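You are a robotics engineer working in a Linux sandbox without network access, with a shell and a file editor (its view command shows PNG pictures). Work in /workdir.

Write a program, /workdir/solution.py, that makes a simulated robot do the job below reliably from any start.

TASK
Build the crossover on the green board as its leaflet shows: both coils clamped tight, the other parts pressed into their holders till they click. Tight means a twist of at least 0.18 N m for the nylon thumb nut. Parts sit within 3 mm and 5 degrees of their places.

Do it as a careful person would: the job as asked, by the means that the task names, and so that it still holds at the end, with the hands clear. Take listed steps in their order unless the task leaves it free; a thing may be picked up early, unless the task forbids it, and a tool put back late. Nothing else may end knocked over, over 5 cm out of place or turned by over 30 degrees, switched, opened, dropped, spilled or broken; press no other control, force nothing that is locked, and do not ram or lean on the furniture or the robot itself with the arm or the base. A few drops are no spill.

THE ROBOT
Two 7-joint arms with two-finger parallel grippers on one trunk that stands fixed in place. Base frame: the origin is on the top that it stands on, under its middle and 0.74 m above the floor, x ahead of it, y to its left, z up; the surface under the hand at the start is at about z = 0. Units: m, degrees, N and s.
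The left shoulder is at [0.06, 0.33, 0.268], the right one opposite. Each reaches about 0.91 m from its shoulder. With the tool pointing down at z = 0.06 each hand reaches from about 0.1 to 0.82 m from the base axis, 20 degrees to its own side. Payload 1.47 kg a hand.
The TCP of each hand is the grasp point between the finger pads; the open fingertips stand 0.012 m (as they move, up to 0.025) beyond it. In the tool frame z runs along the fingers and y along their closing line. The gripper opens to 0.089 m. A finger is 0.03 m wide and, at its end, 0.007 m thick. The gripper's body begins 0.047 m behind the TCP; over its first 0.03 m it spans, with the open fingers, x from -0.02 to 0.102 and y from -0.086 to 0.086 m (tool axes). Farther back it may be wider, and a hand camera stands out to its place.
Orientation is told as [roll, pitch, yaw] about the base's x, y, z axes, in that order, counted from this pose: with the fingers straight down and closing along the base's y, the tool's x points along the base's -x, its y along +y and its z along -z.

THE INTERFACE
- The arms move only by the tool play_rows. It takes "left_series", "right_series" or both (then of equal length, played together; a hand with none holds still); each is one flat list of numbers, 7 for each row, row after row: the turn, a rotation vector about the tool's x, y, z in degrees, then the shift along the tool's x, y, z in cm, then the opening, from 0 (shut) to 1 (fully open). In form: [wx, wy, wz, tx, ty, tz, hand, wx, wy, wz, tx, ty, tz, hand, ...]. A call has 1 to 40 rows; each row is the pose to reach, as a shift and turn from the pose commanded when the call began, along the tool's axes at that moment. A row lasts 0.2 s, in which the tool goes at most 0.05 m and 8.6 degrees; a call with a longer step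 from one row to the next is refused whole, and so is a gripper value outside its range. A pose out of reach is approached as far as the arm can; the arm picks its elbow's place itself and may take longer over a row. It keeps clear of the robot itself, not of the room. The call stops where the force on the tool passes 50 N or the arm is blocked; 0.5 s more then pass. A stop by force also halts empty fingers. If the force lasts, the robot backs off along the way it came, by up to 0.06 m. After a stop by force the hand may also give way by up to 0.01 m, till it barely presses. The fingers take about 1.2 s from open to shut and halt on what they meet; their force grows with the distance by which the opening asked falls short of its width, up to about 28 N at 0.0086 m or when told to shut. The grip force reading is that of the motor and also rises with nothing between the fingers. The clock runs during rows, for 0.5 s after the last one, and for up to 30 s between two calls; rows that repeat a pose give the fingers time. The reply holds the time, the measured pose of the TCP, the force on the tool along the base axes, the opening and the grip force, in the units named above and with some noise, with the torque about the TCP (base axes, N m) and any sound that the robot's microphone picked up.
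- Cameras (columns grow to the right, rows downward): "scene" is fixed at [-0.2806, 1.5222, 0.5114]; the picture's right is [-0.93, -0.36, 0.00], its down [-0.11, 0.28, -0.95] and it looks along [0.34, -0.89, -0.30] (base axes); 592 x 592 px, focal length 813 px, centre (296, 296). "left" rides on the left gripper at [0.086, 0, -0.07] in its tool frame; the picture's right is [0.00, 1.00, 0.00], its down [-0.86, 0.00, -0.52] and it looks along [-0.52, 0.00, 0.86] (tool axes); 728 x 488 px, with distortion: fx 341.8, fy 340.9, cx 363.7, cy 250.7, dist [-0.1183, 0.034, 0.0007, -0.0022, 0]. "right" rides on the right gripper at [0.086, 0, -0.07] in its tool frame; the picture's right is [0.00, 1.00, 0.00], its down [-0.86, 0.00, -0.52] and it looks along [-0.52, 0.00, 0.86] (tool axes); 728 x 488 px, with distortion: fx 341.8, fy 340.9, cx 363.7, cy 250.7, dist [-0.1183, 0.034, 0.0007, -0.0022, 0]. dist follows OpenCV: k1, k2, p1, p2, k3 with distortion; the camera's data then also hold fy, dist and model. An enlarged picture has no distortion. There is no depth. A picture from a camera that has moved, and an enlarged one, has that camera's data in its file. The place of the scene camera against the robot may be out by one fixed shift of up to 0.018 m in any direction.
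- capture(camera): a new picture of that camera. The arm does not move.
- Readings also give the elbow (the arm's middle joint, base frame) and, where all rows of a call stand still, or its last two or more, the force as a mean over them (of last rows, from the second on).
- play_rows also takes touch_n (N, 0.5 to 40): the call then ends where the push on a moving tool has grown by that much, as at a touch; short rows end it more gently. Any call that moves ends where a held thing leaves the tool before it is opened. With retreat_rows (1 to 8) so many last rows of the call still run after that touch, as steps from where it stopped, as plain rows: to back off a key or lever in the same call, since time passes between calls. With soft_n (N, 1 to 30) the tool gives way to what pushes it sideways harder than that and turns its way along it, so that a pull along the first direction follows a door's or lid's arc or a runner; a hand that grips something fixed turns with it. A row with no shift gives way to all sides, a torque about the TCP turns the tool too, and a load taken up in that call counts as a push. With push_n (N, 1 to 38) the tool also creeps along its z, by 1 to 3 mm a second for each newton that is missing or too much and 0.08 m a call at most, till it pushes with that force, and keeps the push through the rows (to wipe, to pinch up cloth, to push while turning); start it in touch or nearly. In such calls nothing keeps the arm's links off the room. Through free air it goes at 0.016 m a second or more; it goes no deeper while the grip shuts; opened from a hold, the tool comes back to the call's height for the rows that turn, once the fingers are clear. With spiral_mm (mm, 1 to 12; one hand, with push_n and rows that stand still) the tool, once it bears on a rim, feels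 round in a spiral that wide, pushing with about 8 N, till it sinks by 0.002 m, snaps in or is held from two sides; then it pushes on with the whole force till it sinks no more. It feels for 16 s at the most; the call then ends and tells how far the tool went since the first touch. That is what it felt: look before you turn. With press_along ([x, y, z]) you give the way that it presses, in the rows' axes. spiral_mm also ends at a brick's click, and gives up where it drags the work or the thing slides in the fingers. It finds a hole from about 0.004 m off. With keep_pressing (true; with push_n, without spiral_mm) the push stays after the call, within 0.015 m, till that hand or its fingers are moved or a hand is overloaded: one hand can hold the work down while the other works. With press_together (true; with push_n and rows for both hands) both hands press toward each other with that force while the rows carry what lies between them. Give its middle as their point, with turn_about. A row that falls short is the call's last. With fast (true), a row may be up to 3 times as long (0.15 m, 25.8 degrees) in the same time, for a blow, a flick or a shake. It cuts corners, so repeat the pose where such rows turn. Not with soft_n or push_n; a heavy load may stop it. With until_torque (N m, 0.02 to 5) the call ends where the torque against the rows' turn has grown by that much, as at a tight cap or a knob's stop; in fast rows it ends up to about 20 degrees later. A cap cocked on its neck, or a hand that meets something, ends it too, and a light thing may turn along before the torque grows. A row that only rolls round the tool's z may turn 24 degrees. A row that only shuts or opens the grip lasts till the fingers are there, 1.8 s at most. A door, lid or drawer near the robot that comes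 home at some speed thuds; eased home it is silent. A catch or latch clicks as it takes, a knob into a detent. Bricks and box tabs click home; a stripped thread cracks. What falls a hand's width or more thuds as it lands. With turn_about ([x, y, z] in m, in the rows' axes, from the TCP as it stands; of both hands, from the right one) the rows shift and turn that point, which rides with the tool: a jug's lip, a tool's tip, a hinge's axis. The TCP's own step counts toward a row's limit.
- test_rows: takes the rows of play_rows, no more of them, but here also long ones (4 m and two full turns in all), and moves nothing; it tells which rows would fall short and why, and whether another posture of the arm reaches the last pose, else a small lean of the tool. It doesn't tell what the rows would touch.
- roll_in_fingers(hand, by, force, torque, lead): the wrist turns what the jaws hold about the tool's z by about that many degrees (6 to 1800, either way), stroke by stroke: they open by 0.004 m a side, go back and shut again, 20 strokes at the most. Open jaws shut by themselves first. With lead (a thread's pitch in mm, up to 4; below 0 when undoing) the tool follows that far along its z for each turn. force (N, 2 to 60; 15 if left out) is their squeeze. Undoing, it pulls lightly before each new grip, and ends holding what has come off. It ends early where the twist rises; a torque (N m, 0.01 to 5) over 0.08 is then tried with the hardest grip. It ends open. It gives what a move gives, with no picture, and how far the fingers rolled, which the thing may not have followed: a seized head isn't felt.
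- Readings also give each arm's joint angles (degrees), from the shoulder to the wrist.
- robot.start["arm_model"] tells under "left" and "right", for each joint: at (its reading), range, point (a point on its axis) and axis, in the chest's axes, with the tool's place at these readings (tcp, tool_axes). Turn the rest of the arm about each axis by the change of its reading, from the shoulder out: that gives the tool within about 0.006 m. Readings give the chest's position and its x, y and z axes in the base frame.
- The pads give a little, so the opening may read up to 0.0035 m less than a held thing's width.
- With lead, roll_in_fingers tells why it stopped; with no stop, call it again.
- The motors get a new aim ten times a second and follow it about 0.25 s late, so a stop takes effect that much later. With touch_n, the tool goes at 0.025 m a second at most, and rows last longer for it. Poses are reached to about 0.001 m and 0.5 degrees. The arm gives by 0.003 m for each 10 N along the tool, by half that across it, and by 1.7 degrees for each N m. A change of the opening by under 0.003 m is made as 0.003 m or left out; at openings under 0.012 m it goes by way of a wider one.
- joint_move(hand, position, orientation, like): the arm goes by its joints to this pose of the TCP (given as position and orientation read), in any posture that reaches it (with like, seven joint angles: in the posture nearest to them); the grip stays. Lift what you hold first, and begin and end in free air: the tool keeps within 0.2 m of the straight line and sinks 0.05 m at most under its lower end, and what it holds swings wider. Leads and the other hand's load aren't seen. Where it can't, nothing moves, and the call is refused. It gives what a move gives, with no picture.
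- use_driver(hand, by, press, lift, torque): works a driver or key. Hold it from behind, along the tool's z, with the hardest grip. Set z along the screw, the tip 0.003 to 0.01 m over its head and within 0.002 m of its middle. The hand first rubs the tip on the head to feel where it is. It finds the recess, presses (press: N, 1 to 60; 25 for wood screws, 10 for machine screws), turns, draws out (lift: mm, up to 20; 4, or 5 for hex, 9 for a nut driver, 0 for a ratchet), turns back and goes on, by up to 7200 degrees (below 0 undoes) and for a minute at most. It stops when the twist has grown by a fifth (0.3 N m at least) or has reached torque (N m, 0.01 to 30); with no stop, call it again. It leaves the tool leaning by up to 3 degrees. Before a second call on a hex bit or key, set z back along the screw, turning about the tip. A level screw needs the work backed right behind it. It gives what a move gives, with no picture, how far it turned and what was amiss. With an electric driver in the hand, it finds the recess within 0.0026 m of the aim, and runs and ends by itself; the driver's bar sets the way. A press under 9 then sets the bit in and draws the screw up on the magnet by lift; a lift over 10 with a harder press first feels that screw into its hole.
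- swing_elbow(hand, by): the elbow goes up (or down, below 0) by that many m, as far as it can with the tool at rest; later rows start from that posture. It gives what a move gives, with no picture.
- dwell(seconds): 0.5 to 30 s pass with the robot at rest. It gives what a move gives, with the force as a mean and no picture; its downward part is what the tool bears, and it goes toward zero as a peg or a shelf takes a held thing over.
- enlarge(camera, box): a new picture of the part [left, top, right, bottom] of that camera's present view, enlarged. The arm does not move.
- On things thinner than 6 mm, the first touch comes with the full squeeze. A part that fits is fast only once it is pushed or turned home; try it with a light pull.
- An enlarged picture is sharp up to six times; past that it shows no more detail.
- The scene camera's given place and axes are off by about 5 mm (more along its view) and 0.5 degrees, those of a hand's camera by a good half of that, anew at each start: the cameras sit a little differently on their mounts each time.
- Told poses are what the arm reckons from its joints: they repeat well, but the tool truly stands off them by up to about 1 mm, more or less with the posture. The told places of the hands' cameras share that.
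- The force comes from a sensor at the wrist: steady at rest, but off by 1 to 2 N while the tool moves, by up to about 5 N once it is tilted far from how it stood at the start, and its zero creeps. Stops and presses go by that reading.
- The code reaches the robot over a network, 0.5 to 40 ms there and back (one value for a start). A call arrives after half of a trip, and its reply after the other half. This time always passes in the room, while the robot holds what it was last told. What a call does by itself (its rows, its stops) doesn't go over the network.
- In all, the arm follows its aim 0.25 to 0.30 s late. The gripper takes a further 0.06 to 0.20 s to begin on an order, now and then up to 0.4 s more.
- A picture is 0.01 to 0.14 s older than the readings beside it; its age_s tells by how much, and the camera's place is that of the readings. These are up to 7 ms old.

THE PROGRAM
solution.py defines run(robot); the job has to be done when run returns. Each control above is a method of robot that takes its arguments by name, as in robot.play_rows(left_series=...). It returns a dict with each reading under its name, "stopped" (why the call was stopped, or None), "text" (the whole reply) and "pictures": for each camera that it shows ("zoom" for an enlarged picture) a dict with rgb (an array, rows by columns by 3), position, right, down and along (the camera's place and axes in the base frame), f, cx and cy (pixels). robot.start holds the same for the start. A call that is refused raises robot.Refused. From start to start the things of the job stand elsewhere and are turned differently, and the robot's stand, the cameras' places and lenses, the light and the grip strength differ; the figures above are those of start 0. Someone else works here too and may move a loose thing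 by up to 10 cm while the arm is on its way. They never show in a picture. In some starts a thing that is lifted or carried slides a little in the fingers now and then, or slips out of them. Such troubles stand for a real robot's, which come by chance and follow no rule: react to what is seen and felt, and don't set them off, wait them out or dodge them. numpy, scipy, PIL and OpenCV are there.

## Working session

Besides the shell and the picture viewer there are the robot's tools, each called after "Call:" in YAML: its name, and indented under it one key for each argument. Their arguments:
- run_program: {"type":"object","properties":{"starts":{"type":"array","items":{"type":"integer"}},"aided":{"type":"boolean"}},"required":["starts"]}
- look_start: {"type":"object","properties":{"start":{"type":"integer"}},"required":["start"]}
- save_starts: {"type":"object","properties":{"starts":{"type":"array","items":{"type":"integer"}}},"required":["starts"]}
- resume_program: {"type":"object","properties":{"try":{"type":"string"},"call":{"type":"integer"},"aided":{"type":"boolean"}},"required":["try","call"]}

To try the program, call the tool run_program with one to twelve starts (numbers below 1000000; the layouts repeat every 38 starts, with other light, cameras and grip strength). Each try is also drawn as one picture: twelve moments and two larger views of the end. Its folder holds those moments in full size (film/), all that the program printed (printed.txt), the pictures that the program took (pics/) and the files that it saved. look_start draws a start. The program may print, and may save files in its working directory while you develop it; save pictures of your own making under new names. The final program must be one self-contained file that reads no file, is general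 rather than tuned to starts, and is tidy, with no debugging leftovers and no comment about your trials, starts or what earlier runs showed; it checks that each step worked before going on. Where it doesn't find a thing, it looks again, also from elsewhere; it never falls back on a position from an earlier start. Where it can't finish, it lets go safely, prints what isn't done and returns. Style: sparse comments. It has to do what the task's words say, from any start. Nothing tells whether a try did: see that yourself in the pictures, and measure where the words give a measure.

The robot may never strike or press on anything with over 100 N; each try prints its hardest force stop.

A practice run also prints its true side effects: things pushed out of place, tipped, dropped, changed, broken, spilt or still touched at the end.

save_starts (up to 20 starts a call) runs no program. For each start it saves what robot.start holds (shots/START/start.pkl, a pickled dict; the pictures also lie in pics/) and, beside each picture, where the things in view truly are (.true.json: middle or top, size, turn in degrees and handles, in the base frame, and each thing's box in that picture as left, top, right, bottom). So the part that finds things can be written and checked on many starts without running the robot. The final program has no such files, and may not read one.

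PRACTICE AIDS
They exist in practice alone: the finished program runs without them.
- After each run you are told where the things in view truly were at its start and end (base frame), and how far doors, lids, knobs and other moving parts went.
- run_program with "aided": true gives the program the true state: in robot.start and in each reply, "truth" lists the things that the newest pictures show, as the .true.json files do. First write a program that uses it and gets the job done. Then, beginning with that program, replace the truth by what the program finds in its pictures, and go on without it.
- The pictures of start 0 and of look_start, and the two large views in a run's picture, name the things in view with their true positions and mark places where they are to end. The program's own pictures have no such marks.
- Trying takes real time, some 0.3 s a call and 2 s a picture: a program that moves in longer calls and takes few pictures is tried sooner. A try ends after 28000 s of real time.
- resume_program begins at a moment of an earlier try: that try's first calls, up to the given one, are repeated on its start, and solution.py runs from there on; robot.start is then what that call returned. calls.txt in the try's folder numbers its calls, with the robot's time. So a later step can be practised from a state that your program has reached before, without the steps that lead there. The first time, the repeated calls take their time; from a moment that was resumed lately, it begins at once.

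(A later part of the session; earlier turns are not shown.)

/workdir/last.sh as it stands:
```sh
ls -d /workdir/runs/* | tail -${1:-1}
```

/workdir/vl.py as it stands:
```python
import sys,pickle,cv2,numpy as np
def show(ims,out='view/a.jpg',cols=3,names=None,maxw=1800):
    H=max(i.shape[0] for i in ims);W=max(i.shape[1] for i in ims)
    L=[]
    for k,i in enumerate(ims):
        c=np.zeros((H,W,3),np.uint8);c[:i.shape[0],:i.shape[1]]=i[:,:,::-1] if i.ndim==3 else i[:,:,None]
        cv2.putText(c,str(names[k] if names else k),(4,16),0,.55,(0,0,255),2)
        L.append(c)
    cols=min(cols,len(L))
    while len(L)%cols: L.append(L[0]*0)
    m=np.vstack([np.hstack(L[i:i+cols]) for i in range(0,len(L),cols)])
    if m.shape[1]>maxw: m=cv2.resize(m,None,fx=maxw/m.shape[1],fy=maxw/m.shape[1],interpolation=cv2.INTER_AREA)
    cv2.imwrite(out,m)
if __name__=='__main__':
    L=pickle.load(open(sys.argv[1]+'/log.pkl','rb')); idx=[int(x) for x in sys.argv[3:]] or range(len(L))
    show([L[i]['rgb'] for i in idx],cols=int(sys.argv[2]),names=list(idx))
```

Call:
resume_program:
  try: "runs/008_start1"
  call: 37
  aided: true

```text
start 1: the program ran to its end; ended at 319 s after 103 calls; force stops 0; side effects: none; picture: runs/009_start1/film.png
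truly, at the start (base frame, m): large coil middle [0.412, 0.196, 0.014], turned 63.0 degrees; small coil middle [0.344, -0.303, 0.01], turned 62.0 degrees; nylon thumb nut middle [0.331, -0.232, 0.008], turned 147.0 degrees; nylon thumb nut middle [0.226, 0.364, 0.008], turned -178.0 degrees; ceramic resistor middle [0.429, 0.269, 0.007], turned -169.0 degrees; ceramic resistor middle [0.4, -0.224, 0.006], turned 98.0 degrees; terminal plug middle [0.081, -0.203, 0.007], turned -161.0 degrees; terminal plug middle [0.282, 0.272, 0.007], turned 172.0 degrees; film capacitor middle [0.478, -0.236, 0.011], turned 93.0 degrees; film capacitor middle [0.137, -0.124, 0.008], turned -15.0 degrees; round capacitor middle [0.215, -0.24, 0.015], turned -35.0 degrees; round capacitor middle [0.193, 0.223, 0.011], turned 7.0 degrees; crossover board middle [0.3, -0.03, 0.035], turned -90.0 degrees; crossover leaflet middle [0.601, 0.062, 0.133], turned -98.0 degrees; felt pad middle [0.385, -0.44, 0.01], turned 90.0 degrees
truly, at the end (base frame, m): large coil middle [0.412, 0.196, 0.014], turned 63.0 degrees; small coil middle [0.341, -0.117, 0.031], turned 56.0 degrees; nylon thumb nut middle [0.342, -0.118, 0.049], turned 125.0 degrees; nylon thumb nut middle [0.226, 0.364, 0.008], turned -178.0 degrees; ceramic resistor middle [0.429, 0.269, 0.007], turned -169.0 degrees; ceramic resistor middle [0.248, -0.038, 0.03], turned 90.0 degrees; terminal plug middle [0.081, -0.203, 0.007], turned -161.0 degrees; terminal plug middle [0.244, -0.118, 0.032], turned 90.0 degrees; film capacitor middle [0.478, -0.236, 0.011], turned 93.0 degrees; film capacitor middle [0.137, -0.124, 0.008], turned -15.0 degrees; round capacitor middle [0.346, -0.019, 0.044], turned -180.0 degrees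; round capacitor middle [0.193, 0.223, 0.011], turned 7.0 degrees; window brace middle [0.291, -0.485, 0.047], turned -90.0 degrees; window brace middle [0.239, -0.485, 0.047], turned -90.0 degrees; felt pad middle [0.385, -0.44, 0.01], turned 90.0 degrees; brace rack middle [0.265, -0.485, 0.014], turned -90.0 degrees
citor', 'centre': [0.193, 0.223, 0.011], 'yaw': 7.0, 'tilt': 90, 'foot_top_z': [0.0, 0.022]}
pic 11 left [264, 200, 464, 380] real 0.7
jm right [ 300.3 -400.   250.1] [-0.1, 0.0, -179.9] F [0.4, -0.1, 0.0] M [0.01, 0.06, 0.0] w 0.0465 0.1 t 302.6
jm left [346.1 -17.6 135. ] [0.1, -0.1, 90.0] F [0.3, 0.2, -0.1] M [-0.04, 0.05, 0.0] w 0.03 28.0 t 305.8
mv {} left [346.3 -18.3  87.1] [0.1, -0.1, 90.1] F [0.5, 0.2, 0.0] M [-0.03, 0.07, 0.0] w 0.03 27.8 t 306.7
pic 12 left [264, 200, 464, 380] real 0.8
   TRUTH {'name': 'round capacitor', 'centre': [0.345, -0.018, 0.056], 'yaw': -180.0, 'tilt': 0, 'foot_top_z': [0.032, 0.079]}
   TRUTH {'name': 'round capacitor', 'centre': [0.193, 0.223, 0.011], 'yaw': 7.0, 'tilt': 90, 'foot_top_z': [0.0, 0.022]}
mv {'touch_n': 3} left [346.5 -18.   82. ] [0.1, -0.1, 90.1] F [0.4, 0.2, 0.7] M [-0.01, -0.03, 0.0] w 0.03 27.4 t 308.4
    > stopped in row 5 (left hand): the force on the tool changed by as much as was asked; the commanded pose now lies on the row's line, as far along as the tool got
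   TRUTH {'name': 'round capacitor', 'centre': [0.346, -0.018, 0.051], 'yaw': -180.0, 'tilt': 0, 'foot_top_z': [0.028, 0.074]}
   TRUTH {'name': 'round capacitor', 'centre': [0.193, 0.223, 0.011], 'yaw': 7.0, 'tilt': 90, 'foot_top_z': [0.0, 0.022]}
mv {'push_n': 8} left [346.5 -18.1  80.6] [0.0, -0.2, 90.2] F [-0.6, 2.9, 7.7] M [0.13, 0.04, -0.01] w 0.03 27.5 t 310.2
mv {'push_n': 15} left [346.7 -18.6  75.4] [0.1, -0.1, 90.0] F [-2.3, 2.9, 10.3] M [0.06, 0.15, 0.0] w 0.03 27.6 t 311.9
    > heard: snap
mv {'push_n': 25} left [347.  -19.6  72.5] [0.1, 0.0, 90.1] F [-5.5, 8.3, 23.9] M [0.14, 0.21, 0.0] w 0.03 28.1 t 313.7
   TRUTH {'name': 'round capacitor', 'centre': [0.346, -0.019, 0.044], 'yaw': -180.0, 'tilt': 1, 'foot_top_z': [0.021, 0.067]}
   TRUTH {'name': 'round capacitor', 'centre': [0.193, 0.223, 0.011], 'yaw': 7.0, 'tilt': 90, 'foot_top_z': [0.0, 0.022]}
grip 0.042 left [346.6 -19.3  72.7] [0.1, -0.1, 90.1] F [0.2, 0.1, 0.0] M [-0.01, 0.03, 0.0] w 0.0417 0.0 t 315.7
mv {} left [346.1 -17.8 163.8] [0.1, 0.0, 90.1] F [0.3, 0.1, -0.1] M [-0.02, 0.04, -0.01] w 0.0417 0.1 t 317.1
   TRUTH {'name': 'round capacitor', 'centre': [0.346, -0.019, 0.044], 'yaw': -180.0, 'tilt': 1, 'foot_top_z': [0.021, 0.068]}
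   TRUTH {'name': 'round capacitor', 'centre': [0.193, 0.223, 0.011], 'yaw': 7.0, 'tilt': 90, 'foot_top_z': [0.0, 0.022]}
jm left [300.3 400.4 250.2] [0.1, -0.1, -179.9] F [0.1, 0.1, 0.0] M [-0.02, 0.01, 0.0] w 0.0417 0.2 t 319.2
```

```bash
cd /workdir; R=$(sh last.sh); grep -v '^pic\|^jm\|0.429\|0.081\|0.226,\|0.193\|stopped in row' $R/printed.txt | sed 's/M \[[^]]*\]//; s/TRUTH.*centre.:/T/' | cut -c1-200 | head -56; python3 vl.py $R 4
```

```text
roll right [ 341.4 -118.4   67.1] [0.7, 0.6, -109.6] F [0.4, 0.2, 0.1]  w 0.0384 0.0 t 194.8
    > fingers rolled: 10.0
    > strokes: 2
    > stopped: the twist at the wrist rose to the torque asked for
   T [0.342, -0.118, 0.049], 'yaw': 125.0, 'tilt': 0, 'foot_top_z': [0.041, 0.057]}
mv {} right [ 340.4 -118.7  166.6] [0.7, 0.6, -109.6] F [0.3, 0.1, -0.2]  w 0.0445 0.0 t 196.2
grip 0.06 right [ 399.8 -223.6  104.9] [-0.2, 0.1, 8.1] F [0.4, 0.2, 0.2]  w 0.0596 0.1 t 200.8
mv {} right [ 400.6 -223.5   25.2] [-0.2, 0.2, 8.1] F [0.4, 0.0, 0.0]  w 0.0596 0.1 t 201.9
grip 0 right [ 400.4 -223.6   25.2] [-0.2, 0.1, 8.1] F [0.3, 0.1, 0.1]  w 0.0459 27.4 t 203.8
mv {} right [ 400.1 -223.6  125.4] [-0.2, 0.2, 8.1] F [0.7, 0.2, -0.1]  w 0.0459 27.4 t 205.2
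solution.py:145: UserWarning: Gimbal lock detected. Setting third angle to zero since it is not possible to uniquely determine all angles.
  part('right','left','resistor',(.4,-.224),98,.046,.012,.018,.024,(-.052,-.008),.006,deep=.008)
grip 0.026 left [300.  400.2 300.3] [-0.1, 0.0, 179.8] F [0.0, 0.0, -0.2]  w 0.026 0.0 t 212.7
   T [0.3, 0.0, 0.228], 'yaw': -150.0, 'tilt': 0, 'foot_top_z': [0.219, 0.237]}
mv {} left [300.1   0.2 267.4] [0.0, 0.1, -149.9] F [-0.1, 0.0, -0.2]  w 0.026 0.0 t 216.5
mv {} left [300.1  -0.1 253.1] [0.0, 0.1, -149.8] F [0.0, 0.0, -0.1]  w 0.026 0.0 t 217.4
grip 0 left [300.1  -0.2 253.4] [0.0, 0.1, -149.8] F [0.3, -0.4, 0.4]  w 0.012 27.9 t 218.8
A right [309.7 -16.4 229.1] [-5.0, -90.0, 124.8] F [0.7, 0.6, -0.9]  w 0.0459 27.4 t 218.8
grip 0.062 right [309.7 -16.4 229.1] [-2.6, -90.0, 122.5] F [0.8, 0.4, -0.5]  w 0.0619 0.2 t 220.0
mv {} right [339.7 -68.3 229.1] [-12.9, -89.9, 132.7] F [0.9, -0.1, -0.1]  w 0.0619 0.2 t 220.9
   T [0.3, 0.0, 0.228], 'yaw': -150.0, 'tilt': 0, 'foot_top_z': [0.219, 0.237]}
mv {} left [248.  -37.8  63.7] [-0.1, -0.1, 90.2] F [0.1, 0.2, -0.1]  w 0.012 28.1 t 227.0
   T [0.247, -0.038, 0.039], 'yaw': 90.0, 'tilt': 0, 'foot_top_z': [0.03, 0.048]}
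mv {'touch_n': 3} left [248.2 -38.1  56.1] [-0.2, -0.1, 90.2] F [0.1, 0.0, 0.3]  w 0.012 28.4 t 228.8
   T [0.248, -0.038, 0.031], 'yaw': 90.0, 'tilt': 0, 'foot_top_z': [0.022, 0.041]}
mv {'push_n': 8} left [248.4 -38.2  55.9] [-0.1, 0.0, 90.1] F [-1.4, 3.4, 7.5]  w 0.012 27.8 t 230.6
mv {'push_n': 15} left [248.4 -38.3  55.8] [-0.2, -0.1, 90.2] F [-1.1, 6.5, 14.2]  w 0.012 28.2 t 232.4
mv {'push_n': 25} left [248.5 -37.7  54.9] [-0.1, 0.0, 90.2] F [-3.8, 12.2, 24.6]  w 0.012 28.3 t 234.2
    > heard: snap
   T [0.248, -0.038, 0.03], 'yaw': 90.0, 'tilt': 0, 'foot_top_z': [0.021, 0.039]}
grip 0.024 left [248.3 -37.4  54.9] [-0.2, 0.1, 90.2] F [0.2, -0.1, -0.2]  w 0.0241 0.0 t 236.2
mv {} left [248.  -37.4 143.6] [-0.2, 0.2, 90.2] F [-0.1, 0.3, -0.5]  w 0.0241 0.1 t 237.5
   T [0.248, -0.038, 0.03], 'yaw': 90.0, 'tilt': 0, 'foot_top_z': [0.021, 0.039]}
grip 0.04 left [279.4 255.6 106.7] [0.1, 0.1, 81.9] F [0.1, 0.2, 0.0]  w 0.04 0.1 t 243.0
mv {} left [278.8 255.3  26.7] [0.3, 0.1, 81.9] F [-0.1, 0.4, -0.4]  w 0.04 0.0 t 244.2
grip 0 left [279.1 255.2  26.9] [0.2, 0.1, 81.9] F [0.0, 0.1, -0.2]  w 0.026 27.9 t 245.6
mv {} left [279.  255.6 126.4] [0.2, 0.1, 81.9] F [0.1, 0.0, -0.3]  w 0.026 28.2 t 246.9
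solution.py:146: UserWarning: Gimbal lock detected. Setting third angle to zero since it is not possible to uniquely determine all angles.
  part('left','right','plug',(.282,.272),172,.026,.014,.022,.009,(-.056,-.088),.006,deep=.0115)
grip 0.028 right [ 300.1 -399.8  250.5] [0.1, 0.0, -180.0] F [0.2, 0.1, 0.0]  w 0.028 0.0 t 252.1
   T [0.299, -0.001, 0.231], 'yaw': -30.0, 'tilt': 0, 'foot_top_z': [0.22, 0.242]}
mv {} right [299.9   0.  271.8] [-0.1, -0.1, 150.3] F [0.3, 0.1, 0.1]  w 0.028 0.1 t 255.7
mv {} right [300.   -0.  257.1] [0.0, -0.1, 150.3] F [0.3, -0.1, 0.0]  w 0.028 0.1 t 256.7
grip 0 right [300.   -0.1 256.9] [0.0, -0.1, 149.8] F [0.0, -0.6, 0.2]  w 0.014 28.3 t 258.0
A left [310.1  17.3 213.9] [33.8, -89.9, -153.9] F [0.1, 1.1, -0.7]  w 0.026 28.4 t 258.0
grip 0.042 left [310.1  17.3 213.8] [33.9, -89.9, -153.9] F [-0.1, 0.4, -0.4]  w 0.042 0.0 t 259.2
mv {} left [340.   69.1 214.2] [33.1, -89.9, -153.1] F [0.1, 0.2, -0.2]  w 0.042 0.1 t 260.3
   T [0.3, 0.0, 0.231], 'yaw': -30.0, 'tilt': 0, 'foot_top_z': [0.22, 0.242]}
mv {} right [ 244.4 -117.6   68.1] [0.1, -0.2, -90.2] F [0.1, -0.2, -0.2]  w 0.014 28.1 t 266.7
   T [0.244, -0.119, 0.042], 'yaw': 90.0, 'tilt': 0, 'foot_top_z': [0.031, 0.053]}
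mv {'touch_n': 3} right [ 244.1 -117.9   62.6] [0.1, -0.2, -90.2] F [0.5, 0.2, 0.1]  w 0.014 28.2 t 268.4
   T [0.244, -0.118, 0.037], 'yaw': 90.0, 'tilt': 0, 'foot_top_z': [0.026, 0.048]}
mv {'push_n': 8} right [ 244.4 -117.4   58.7] [0.0, -0.1, -90.2] F [-2.3, 0.2, 6.1]  w 0.014 27.9 t 270.2
mv {'push_n': 15} right [ 244.6 -117.1   58.6] [0.0, -0.2, -90.1] F [-4.8, -2.5, 14.5]  w 0.014 27.5 t 271.9
mv {'push_n': 25} right [ 244.4 -117.    57.9] [0.0, -0.2, -90.1] F [-8.1, -6.1, 25.9]  w 0.014 28.2 t 273.7
    > heard: snap
```

View /workdir/view/a.jpg

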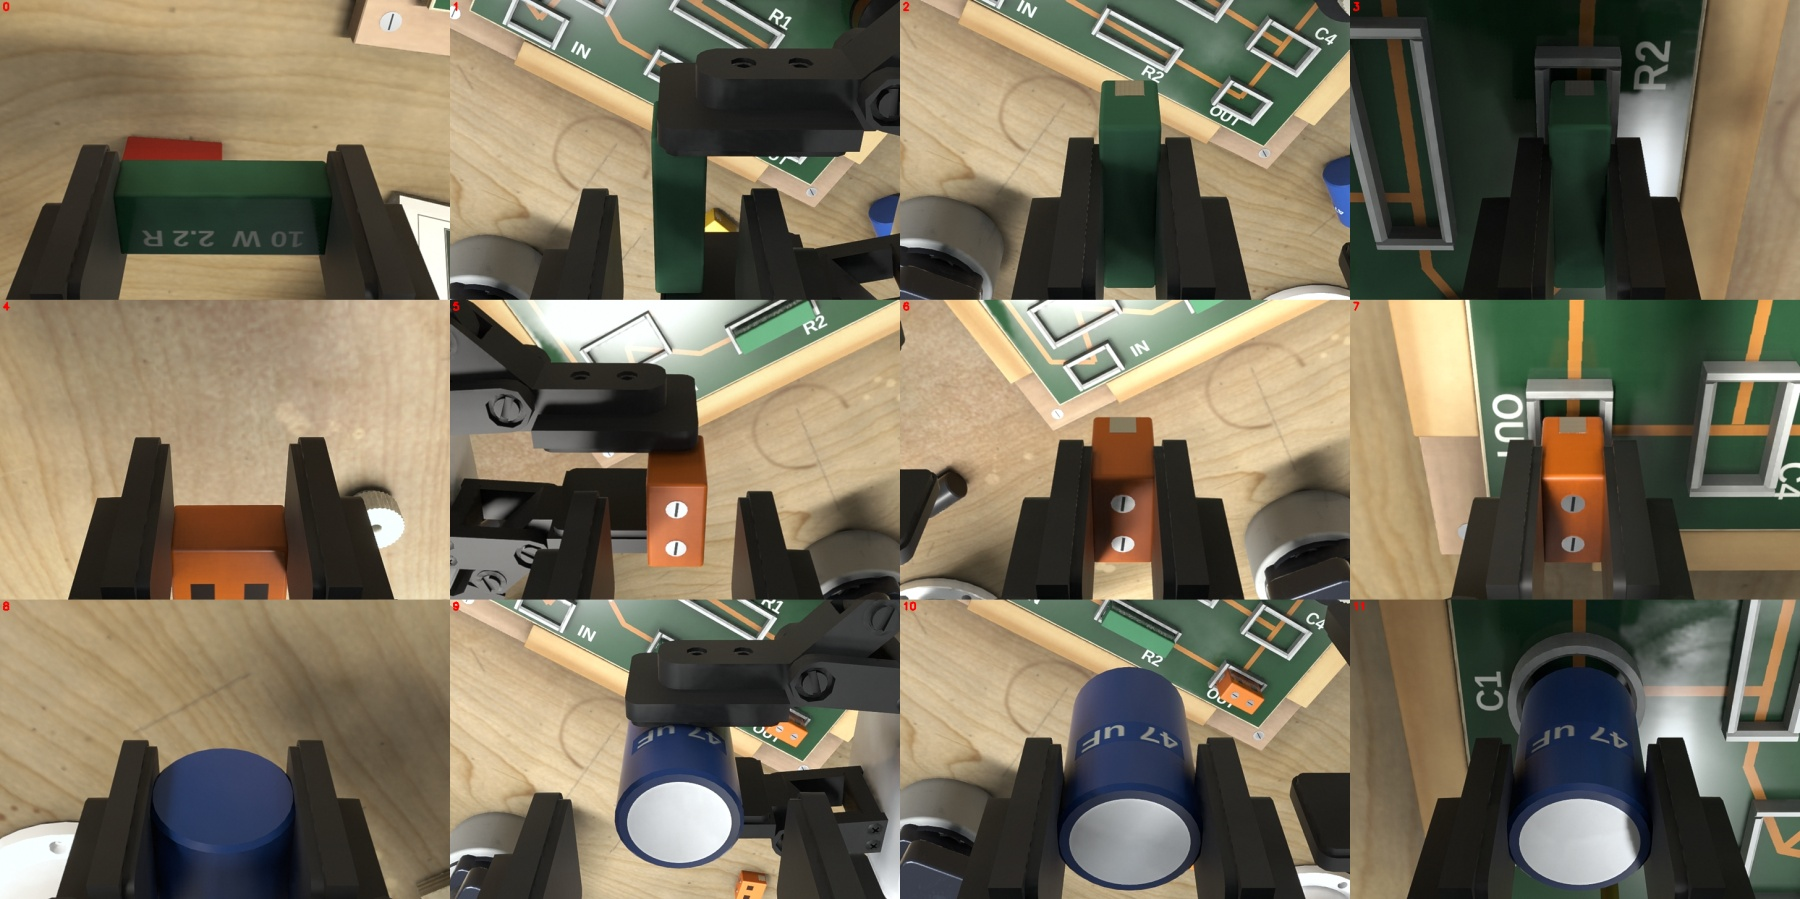

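```bash
cd /workdir; ls; ls dev runs; cat dev/base0.py dev/kin0.py dev/x0.py
```

```text
dev
last.sh
mk.py
mont.py
pics
runs
shots
solution.py
start0
tab.py
tab2.py
view
vl.py
xb.sh
dev:
base0.py
e1.py
e2.py
e3.py
e4.py
e5.py
fitboard.py
kin0.py
vis0.py
x0.py

runs:
002_start1
004_start1
005_start1
006_start1
007_start1
008_start1
009_start1
import time, pickle, json
import numpy as np, cv2
from scipy.spatial.transform import Rotation as Rot
np.set_printoptions(precision=4, suppress=True, linewidth=160)
R0=np.diag([-1.,1,-1])
def rv(v): return Rot.from_rotvec(np.radians(v)).as_matrix()
def pose(R=None,p=(0,0,0)):
    T=np.eye(4)
    if R is not None: T[:3,:3]=R
    T[:3,3]=p; return T
def down(p,yaw=0,tilt=0):
    return pose(rv([0,0,yaw])@R0@rv([0,tilt,0]),p)
class B:
    def __init__(s,robot):
        s.robot=robot; s.r=robot.start; s.g={h:s.r[h+'_grip_width']/.089 for h in('left','right')}; s.log=[]
        s.g={h:min(1,v) for h,v in s.g.items()}
    def T(s,h):
        return pose(Rot.from_euler('xyz',s.r[h+'_orientation'],degrees=True).as_matrix()@R0,s.r[h+'_position'])
    def rows(s,h,T,g=None,step=.04,turn=8,hold=0):
        D=np.linalg.inv(s.T(h))@T
        w=np.degrees(Rot.from_matrix(D[:3,:3]).as_rotvec()); t=D[:3,3]
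        n=int(max(1,np.ceil(np.linalg.norm(t)/step),np.ceil(np.linalg.norm(w)/turn)))
        if g is not None: s.g[h]=g
        out=[]
        for k in list(range(1,n+1))+[n]*hold: out+=[*(w*k/n),*(t*100*k/n),s.g[h]]
        return [float(x) for x in out]
    def go(s,h,T,g=None,step=.04,turn=8,hold=0,v=False,**kw):
        rows=s.rows(h,T,g,step,turn,hold)
        t0=time.time()
        r=s.robot.play_rows(**{h+'_series':rows},**kw); s.r=r
        E=np.linalg.inv(T)@s.T(h)
        print(h,'go',T[:3,3],'err',(s.T(h)[:3,3]-T[:3,3])*1000,'%.2f'%np.degrees(Rot.from_matrix(E[:3,:3]).magnitude()),'F',r[h+'_contact_force'],'w',r[h+'_grip_width'],r[h+'_grip_force'],'q',r[h+'_joint angles'],r['stopped'],'t',r['t'],'real %.1f'%(time.time()-t0))
        s.extra(r)
        return r
    def extra(s,r):
        for l in r['text'].split('\n'):
            if not l.startswith(('t:','left_','right_','chest','left joints allow','right joints allow')): print('    >',l)
    def call(s,name,**kw):
        t0=time.time(); r=getattr(s.robot,name)(**kw); s.r=r
        h=kw.get('hand','left')
        print(name,kw,r[h+'_position'],r[h+'_orientation'],'F',r[h+'_contact_force'],r[h+'_moment'],'w',r[h+'_grip_width'],'q',r[h+'_joint angles'],r['stopped'],'t',r['t'],'real %.1f'%(time.time()-t0)); s.extra(r)
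        return r
    def grip(s,h,w,hold=0):
        s.g[h]=min(1,w/.089)
        r=s.robot.play_rows(**{h+'_series':[0,0,0,0,0,0,s.g[h]]*(1+hold)}); s.r=r
        print(h,'grip',w,'->',r[h+'_grip_width'],r[h+'_grip_force'],r[h+'_position'],'F',r[h+'_contact_force'],r['stopped'],r['t']); s.extra(r)
        return r
    def pic(s,h,box=None):
        t0=time.time()
        r=s.robot.capture(camera=h) if box is None else s.robot.enlarge(camera=h,box=box)
        p=list(r['pictures'].values())[0]
        s.log.append(dict(p,cam=h,box=box,T=None if h=='scene' else s.T(h),truth=r.get('truth'),w=None if h=='scene' else s.r[h+'_grip_width']))
        print('pic',len(s.log),h,box,'real %.1f'%(time.time()-t0))
        return r
    def save(s): pickle.dump(s.log,open('log.pkl','wb'))
import sys; sys.path.insert(0,'/workdir/dev')
from base0 import *
def skew(a): return np.array([[0,-a[2],a[1]],[a[2],0,-a[0]],[-a[1],a[0],0]])
class Kin:
    def __init__(s,m,chest):
        s.ax=np.array(m['axis']); s.ax/=np.linalg.norm(s.ax,axis=1)[:,None]
        s.pt=np.array(m['point'])+chest; s.at=np.radians(m['at']); s.lo,s.hi=np.radians(m['range']).T
        u,_,v=np.linalg.svd(np.array(m['tool_axes']).T); s.T0=pose(u@v,np.array(m['tcp'])+chest)
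        s.K=np.array([skew(a) for a in s.ax]); s.K2=s.K@s.K
    def fk(s,q):
        d=q-s.at; Rs=np.eye(3)+np.sin(d)[:,None,None]*s.K+(1-np.cos(d))[:,None,None]*s.K2
        R=np.eye(3);p=np.zeros(3);A=np.empty((7,3));P=np.empty((7,3))
        for i in range(7):
            A[i]=R@s.ax[i];P[i]=R@s.pt[i]+p; R=R@Rs[i]; p=P[i]-R@s.pt[i]
        return pose(R,p)@s.T0,A,P
    def ik(s,T,q,it=60,rest=None,W=np.ones(7)):
        q=q.copy()
        for k in range(it):
            F,A,P=s.fk(q)
            e=np.r_[T[:3,3]-F[:3,3],.2*cv2.Rodrigues(T[:3,:3]@F[:3,:3].T)[0].ravel()]
            n=np.linalg.norm(e)
            if n<2e-4 and (rest is None or k>25): break
            J=np.vstack([np.cross(A,F[:3,3]-P).T,.2*A.T])*W
            Ji=J.T@np.linalg.inv(J@J.T+1e-4*np.eye(6))
            dq=W*(Ji@(e*min(1,.08/n)))
            if rest is not None and k<it-10: dq+=(np.eye(7)-Ji@J)@rest(q)
            q=np.clip(q+dq,s.lo,s.hi)
        return q,n
def tip(w): return np.sqrt(.055**2-(w/2-.0085)**2)-.0295
def frame(x,z,p): return pose(np.array([x,np.cross(z,x),z],float).T,p)
def dirv(a): return np.array([np.cos(np.radians(a)),np.sin(np.radians(a)),0])
def sh(x=0,y=0,z=0): return pose(None,[x,y,z])
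Z=np.array([0,0,1.])
class X(B):
    def __init__(s,robot):
        B.__init__(s,robot); s.K={h:Kin(s.r['arm_model'][h],np.array([0,0,.268])) for h in('left','right')}; s.cmd={h:s.T(h) for h in s.K}
    def solve(s,h,T):
        k=s.K[h];az=np.arctan2(T[1,3]-k.pt[0,1],T[0,3]-k.pt[0,0])*k.ax[0,2];best=None
        for q7 in(-2,0,2):
            q,n=k.ik(T,np.array([az,0,0,2.1,0,.9,q7]),rest=lambda q:-.2*q*np.array([0,0,1,0,.5,0,0]))
            if n<1e-3 and(best is None or abs(q[2])+abs(q[4])<abs(best[2])+abs(best[4])):best=q
        return np.degrees(best)
    def rep(s,what,h,r):
        print(what,h,(np.array(r[h+'_position'])*1000).round(1),r[h+'_orientation'],'F',r[h+'_contact_force'],'M',r[h+'_moment'],'w',r[h+'_grip_width'],r[h+'_grip_force'],'t',r['t']); s.extra(r)
    def jm(s,h,T):
        s.r=s.robot.joint_move(hand=h,position=T[:3,3].tolist(),orientation=Rot.from_matrix(T[:3,:3]@R0).as_euler('xyz',degrees=True).tolist(),like=s.solve(h,T).tolist()); s.cmd[h]=T
        s.rep('jm',h,s.r)
    def mv(s,h,T,step=.03,hold=0,**kw):
        D=np.linalg.inv(s.cmd[h])@T
        w=np.degrees(Rot.from_matrix(D[:3,:3]).as_rotvec()); t=D[:3,3]
        n=int(max(1,np.ceil(np.linalg.norm(t)/step),np.ceil(np.linalg.norm(w)/8)));out=[]
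        for k in list(range(1,n+1))+[n]*hold: out+=[*(w*k/n),*(t*100*k/n),s.g[h]]
        s.r=s.robot.play_rows(**{h+'_series':[float(x) for x in out]},**kw); s.cmd[h]=T.copy()
        if s.r['stopped'] or kw.get('push_n'):
            if kw.get('spiral_mm'): s.cmd[h]=s.T(h)
            else: s.cmd[h]=T@sh(z=(np.linalg.inv(T)@s.T(h))[2,3])
        s.rep('mv %s'%kw,h,s.r)
    def gr(s,h,w,hold=0):
        s.g[h]=min(1,w/.089); s.r=s.robot.play_rows(**{h+'_series':[0,0,0,0,0,0,s.g[h]]*(1+hold)}); s.rep('grip %g'%w,h,s.r)
    def truth(s,name,h):
        r=s.robot.capture(camera=h)
        for t in r['truth'] if isinstance(r['truth'],list) else r['truth']['things']:
            if name in t['name']: print('   TRUTH',{k:v for k,v in t.items() if k not in('box','size')})
    def handover(s,A,Bh,a,t,H,cover,P=np.array([.3,0,.22])):
        sg=1 if A=='left' else -1
        n=dirv(60*sg);u=Z; xb=np.cross(n,u)*sg
        return frame(-u,-n,P+n*(tip(a)-t/2+.0015)+u*(cover-.015)), lambda d:frame(xb,-u,P+u*(d+tip(t)))
```

```bash
cd /workdir; cat dev/e4.py dev/e5.py; cat dev/vis0.py; cat tab2.py vl.py mk.py; cat dev/fitboard.py
```

```text
def run(robot):
    b=X(robot);h='right';BC=np.array([.3,-.03,.018])
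    b.jm('left',down([.3,.4,.3],180))
    G=down([.344,-.303,tip(.044)+.003],-90)
    b.jm(h,sh(z=.08)@G);b.gr(h,.06);b.mv(h,G);b.gr(h,0);b.mv(h,sh(z=.08)@G);b.pic(h,[264,200,464,380]);b.truth('small coil',h)
    S=down(BC+[.042,-.088,tip(.044)+.003],-90)
    b.jm(h,sh(z=.05)@S);b.mv(h,sh(z=.034)@S);b.pic(h,[264,200,464,380]);b.mv(h,sh(z=-.002)@S,step=.004,touch_n=6);b.truth('small coil',h)
    b.gr(h,.06);b.mv(h,sh(z=.08)@S);b.truth('small coil',h)
    G=down([.331,-.232,tip(.026)+.002],-90)
    b.jm(h,sh(z=.08)@G);b.gr(h,.04);b.mv(h,G);b.gr(h,0);b.mv(h,sh(z=.08)@G);b.pic(h,[264,200,464,380]);b.truth('nut',h)
    S=down(BC+[.042,-.088,.02+tip(.026)+.002],-90)
    b.jm(h,sh(z=.04)@S);b.mv(h,sh(z=.014)@S);b.pic(h,[264,200,464,380]);b.mv(h,sh(z=-.002)@S,step=.002,touch_n=4);b.truth('nut',h)
    for k in range(3):
        b.r=robot.roll_in_fingers(hand=h,by=720,force=15,torque=.25,lead=1.0);b.rep('roll',h,b.r);b.truth('nut',h)
        b.pic(h,[264,200,464,380])
    b.save()
def run(robot):
    robot.start['arm_model']=pickle.load(open('/workdir/shots/1/start.pkl','rb'))['arm_model']
    robot.start.update(robot.dwell(seconds=.5))
    b=X(robot);h='right';BC=np.array([.3,-.03,.021])
    b.r=robot.roll_in_fingers(hand=h,by=720,force=15,torque=.25,lead=1.0);b.rep('roll',h,b.r);b.truth('nut',h)
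    b.cmd[h]=b.T(h);b.g[h]=.5
    b.mv(h,sh(z=.1)@b.cmd[h])
    def part(A,Bh,name,c,yaw,a,t,H,cover,hold,rim,off=(0,0),deep=None):
        u=dirv(yaw-90)
        G=down(np.array([c[0],c[1],tip(a)+.0015])+u*(-H/2+cover-.015),yaw-90)
        b.jm(A,sh(z=.08)@G);b.gr(A,a+.014);b.mv(A,G);b.gr(A,0);b.mv(A,sh(z=.1)@G);b.pic(A,[264,200,464,380])
        TA,TB=b.handover(A,Bh,a,t,H,cover)
        b.jm(A,TA);b.gr(Bh,t+.014);b.jm(Bh,TB(H+.03));b.truth(name,A)
        b.mv(Bh,TB(H+.004));b.pic(Bh,[264,170,464,350]);b.mv(Bh,TB(deep),step=.01);b.gr(Bh,0);b.rep('A',A,b.r);b.gr(A,a+.016);b.mv(A,TA@sh(z=-.06));b.truth(name,Bh)
        b.pic(Bh,[264,200,464,380])
        b.jm(A,down([.3,.4*(1 if A=='left' else -1),.25],180))
        S=down(BC+[hold[0]+off[0],hold[1]+off[1],tip(t)+deep],-90 if Bh=='right' else 90)
        b.jm(Bh,sh(z=.06)@S);b.mv(Bh,sh(z=rim+.004)@S);b.pic(Bh,[264,200,464,380]);b.truth(name,Bh)
        b.mv(Bh,sh(z=-.002)@S,step=.002,touch_n=3);b.truth(name,Bh)
        for f in (8,15,25):
            b.mv(Bh,b.cmd[Bh],hold=5,push_n=f)
            if 'click' in b.r['text']: break
        b.truth(name,Bh);b.gr(Bh,t+.012);b.mv(Bh,sh(z=.1)@S);b.truth(name,Bh)
        b.jm(Bh,down([.3,.4*(1 if Bh=='left' else -1),.25],180))
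    part('right','left','resistor',(.4,-.224),98,.046,.012,.018,.024,(-.052,-.008),.006,deep=.008)
    part('left','right','plug',(.282,.272),172,.026,.014,.022,.009,(-.056,-.088),.006,deep=.0115)
    part('right','left','round',(.215,-.24),-35,.03,.03,.046,.026,(.046,.012),.008,deep=.029)
    b.save()
import numpy as np, cv2, pickle, sys
sys.path.insert(0,'/workdir'); sys.path.insert(0,'/workdir/dev')
from base0 import *
from vl import show
from scipy.ndimage import map_coordinates, gaussian_filter1d
def camT(p):
    R=np.array([p['right'],p['down'],p['along']]).T
    u,s,vt=np.linalg.svd(R); return pose(u@vt,p['position'])
def dpose(x): return pose(Rot.from_rotvec(x[3:6]).as_matrix(),x[:3])
def proj(p,P,T=None):
    T=camT(p) if T is None else T
    q=(P-T[:3,3])@T[:3,:3]; x=q[...,0]/q[...,2]; y=q[...,1]/q[...,2]
    if 'dist' in p:
        k1,k2,p1,p2,k3=p['dist']; r=x*x+y*y; s=1+r*(k1+r*(k2+r*k3))
        x,y=x*s+2*p1*x*y+p2*(r+2*x*x),y*s+p1*(r+2*y*y)+2*p2*x*y
    return np.stack([p['f']*x+p['cx'],p.get('fy',p['f'])*y+p['cy']],-1)
def ortho(p,c,half,z,res,T=None):
    xs=c[0]+np.arange(half[0],-half[0],-res); ys=c[1]+np.arange(half[1],-half[1],-res)
    X,Y=np.meshgrid(xs,ys,indexing='ij'); uv=proj(p,np.stack([X,Y,X*0+z],-1),T).astype(np.float32)
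    return cv2.remap(p['rgb'],uv[...,0],uv[...,1],cv2.INTER_LINEAR)
import json,pickle,numpy as np
from collections import defaultdict
def things(s):
    out=[]
    for c in ('scene','left','right'):
        for t in json.load(open(f'shots/{s}/pics/000_{c}.true.json'))['things']:
            if not any(o['name']==t['name'] and o['centre']==t['centre'] for o in out): out.append(t)
    return out
if __name__=='__main__':
  D=defaultdict(list)
  for s in range(38):
    th=things(s)
    b=([t for t in th if t['name']=='crossover board']+[{'centre':[0,np.nan],'yaw':0}])[0]
    l=[t for t in th if t['name']=='crossover leaflet']
    print(s,b['centre'],b['yaw'],[(x['centre'],x['yaw']) for x in l],len([t for t in th if t['name'].split()[-1] in('coil','nut','resistor','plug','capacitor')]),[(t['name'],t['centre'][:2]) for t in th if t['name'].split()[-1] not in('coil','nut','resistor','plug','capacitor','board','leaflet')])
    for t in th:
        D[(t['name'],tuple(t['size']))].append((s,t['centre'][0],t['centre'][1],t['centre'][1]-b['centre'][1],t['tilt'],t['centre'][2]))
  for k,v in D.items():
    v=np.array(v); print(k,len(v),np.nanmin(v,0)[1:],np.nanmax(v,0)[1:])
import sys,pickle,cv2,numpy as np
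def show(ims,out='view/a.jpg',cols=3,names=None,maxw=1800):
    H=max(i.shape[0] for i in ims);W=max(i.shape[1] for i in ims)
    L=[]
    for k,i in enumerate(ims):
        c=np.zeros((H,W,3),np.uint8);c[:i.shape[0],:i.shape[1]]=i[:,:,::-1] if i.ndim==3 else i[:,:,None]
        cv2.putText(c,str(names[k] if names else k),(4,16),0,.55,(0,0,255),2)
        L.append(c)
    cols=min(cols,len(L))
    while len(L)%cols: L.append(L[0]*0)
    m=np.vstack([np.hstack(L[i:i+cols]) for i in range(0,len(L),cols)])
    if m.shape[1]>maxw: m=cv2.resize(m,None,fx=maxw/m.shape[1],fy=maxw/m.shape[1],interpolation=cv2.INTER_AREA)
    cv2.imwrite(out,m)
if __name__=='__main__':
    L=pickle.load(open(sys.argv[1]+'/log.pkl','rb')); idx=[int(x) for x in sys.argv[3:]] or range(len(L))
    show([L[i]['rgb'] for i in idx],cols=int(sys.argv[2]),names=list(idx))
import sys,cv2,numpy as np
def mont(files,out,cols=3,h=None):
    ims=[cv2.imread(f) for f in files]
    H=max(i.shape[0] for i in ims);W=max(i.shape[1] for i in ims)
    L=[]
    for f,i in zip(files,ims):
        c=np.zeros((H,W,3),np.uint8);c[:i.shape[0],:i.shape[1]]=i
        cv2.putText(c,f.split('/')[-1][:-4],(4,16),0,.55,(0,0,255),2)
        L.append(c)
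    while len(L)%cols: L.append(L[0]*0)
    m=np.vstack([np.hstack(L[i:i+cols]) for i in range(0,len(L),cols)])
    if m.shape[1]>2000: m=cv2.resize(m,None,fx=2000/m.shape[1],fy=2000/m.shape[1],interpolation=cv2.INTER_AREA)
    cv2.imwrite(out,m)
if __name__=='__main__':
    mont(sys.argv[3:],sys.argv[1],int(sys.argv[2]))
from vis0 import *
from scipy.optimize import least_squares
L=pickle.load(open(sys.argv[1]+'/log.pkl','rb'))[:14]
MOUNT=pose(np.array([[0,-.857,-.515],[1,0,0],[0,-.515,.857]]),[.086,0,-.07]); u,_,v=np.linalg.svd(MOUNT[:3,:3]); MOUNT[:3,:3]=u@v
H=dict(R1=(-6,-8,14,60),R2=(-50,-8,12,46),C3=(-23,78,22,42),C4=(-10,-87,16,32),IN=(-61,88,14,26),OUT=(-54,-88,14,26),C1=(48,12,30,0),C2=(48,-37,22,0))
names=list(H)
x0=np.r_[np.zeros(6),np.array([[H[n][0],H[n][1],24.,3.5] for n in names]).ravel(),18.,79,124,np.zeros(3*len(L))]
def model(x):
    P=[];N=[];I=[]
    for k,n in enumerate(names):
        cx,cy,z,m=x[6+4*k:10+4*k]; _,_,t,a=H[n]
        if a:
            for ax,(h1,h2) in enumerate(((t/2,a/2),(a/2,t/2))):
                for s in (-1,1):
                    for f in np.linspace(-1,1,int(h2*1.2)):
                        p=[0,0];p[ax]=s*(h1+m);p[1-ax]=f*h2;nn=[0,0,0];nn[ax]=s
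                        P.append([cx+p[0],cy+p[1],z]);N.append(nn);I.append(k)
        else:
            for an in np.linspace(0,2*np.pi,48,endpoint=False):
                c,s=np.cos(an),np.sin(an);P.append([cx+(t/2+m)*c,cy+(t/2+m)*s,z]);N.append([c,s,0]);I.append(k)
    z,hx,hy=x[38:41]
    for ax,(h1,h2,c) in enumerate(((hx,120,40),(hy,75,26))):
        for s in (-1,1):
            for f in np.linspace(-1,1,c):
                p=[0,0];p[ax]=s*h1;p[1-ax]=f*h2;nn=[0,0,0];nn[ax]=-s
                P.append([p[0],p[1],z]);N.append(nn);I.append(8)
    return np.array(P)/1000+[.3,-.03,0],np.array(N,float),np.array(I)
def cam(x,i): return pose(None,x[41+3*i:44+3*i]/1000)@L[i]['T']@MOUNT@dpose(x[:6]/1000)
x=x0.copy()
for it,reach in enumerate((3,2.5,1.5,1,.7,.6,.6)):
    P,N,I=model(x);M=[]
    for i,p in enumerate(L):
        T=cam(x,i);uv=proj(p,P,T);tg=proj(p,P+np.cross(N,[0,0,1e-3]),T)-uv;nr=proj(p,P+N*1e-3,T)-uv
        n=np.stack([tg[:,1],-tg[:,0]],1);n/=np.linalg.norm(n,axis=1)[:,None];sc=(n*nr).sum(1);n*=np.sign(sc)[:,None];sc=abs(sc)
        im=p['rgb'][...,2].astype(float);s=np.linspace(-1,1,41)
        q=uv[:,None]+n[:,None]*(s[None]*np.maximum(reach*sc,2)[:,None])[...,None]
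        d=map_coordinates(im,[q[...,1]-n[:,None,1]*.7,q[...,0]-n[:,None,0]*.7],order=3)-map_coordinates(im,[q[...,1]+n[:,None,1]*.7,q[...,0]+n[:,None,0]*.7],order=3)
        j=d.argmax(1);ok=(d.max(1)>12)&(j>0)&(j<40)&(uv>8).all(1)&(uv<np.array(im.shape[::-1])-8).all(1)
        far=((P-T[:3,3])*N).sum(1)>-.002
        ok&=far|(I==8)
        M.append((ok,q[np.arange(len(q)),j],n,sc))
    def res(x):
        P,_,_=model(x);r=[((proj(p,P[m[0]],cam(x,i))-m[1][m[0]])*m[2][m[0]]).sum(1) for i,(p,m) in enumerate(zip(L,M))]
        return np.r_[np.concatenate(r),x[41:]*2]
    o=least_squares(res,x,loss='soft_l1',f_scale=.3,max_nfev=8);x=o.x
    print(it,len(o.fun),np.median(abs(o.fun)))
print('cam',x[:6]);print(x[38:41])
for k,n in enumerate(names):print(n,x[6+4*k:10+4*k].round(2))
print(x[41:].reshape(-1,3).round(2).T)
pickle.dump((x,[cam(x,i) for i in range(len(L))]),open('/tmp/ba.pkl','wb'))
```

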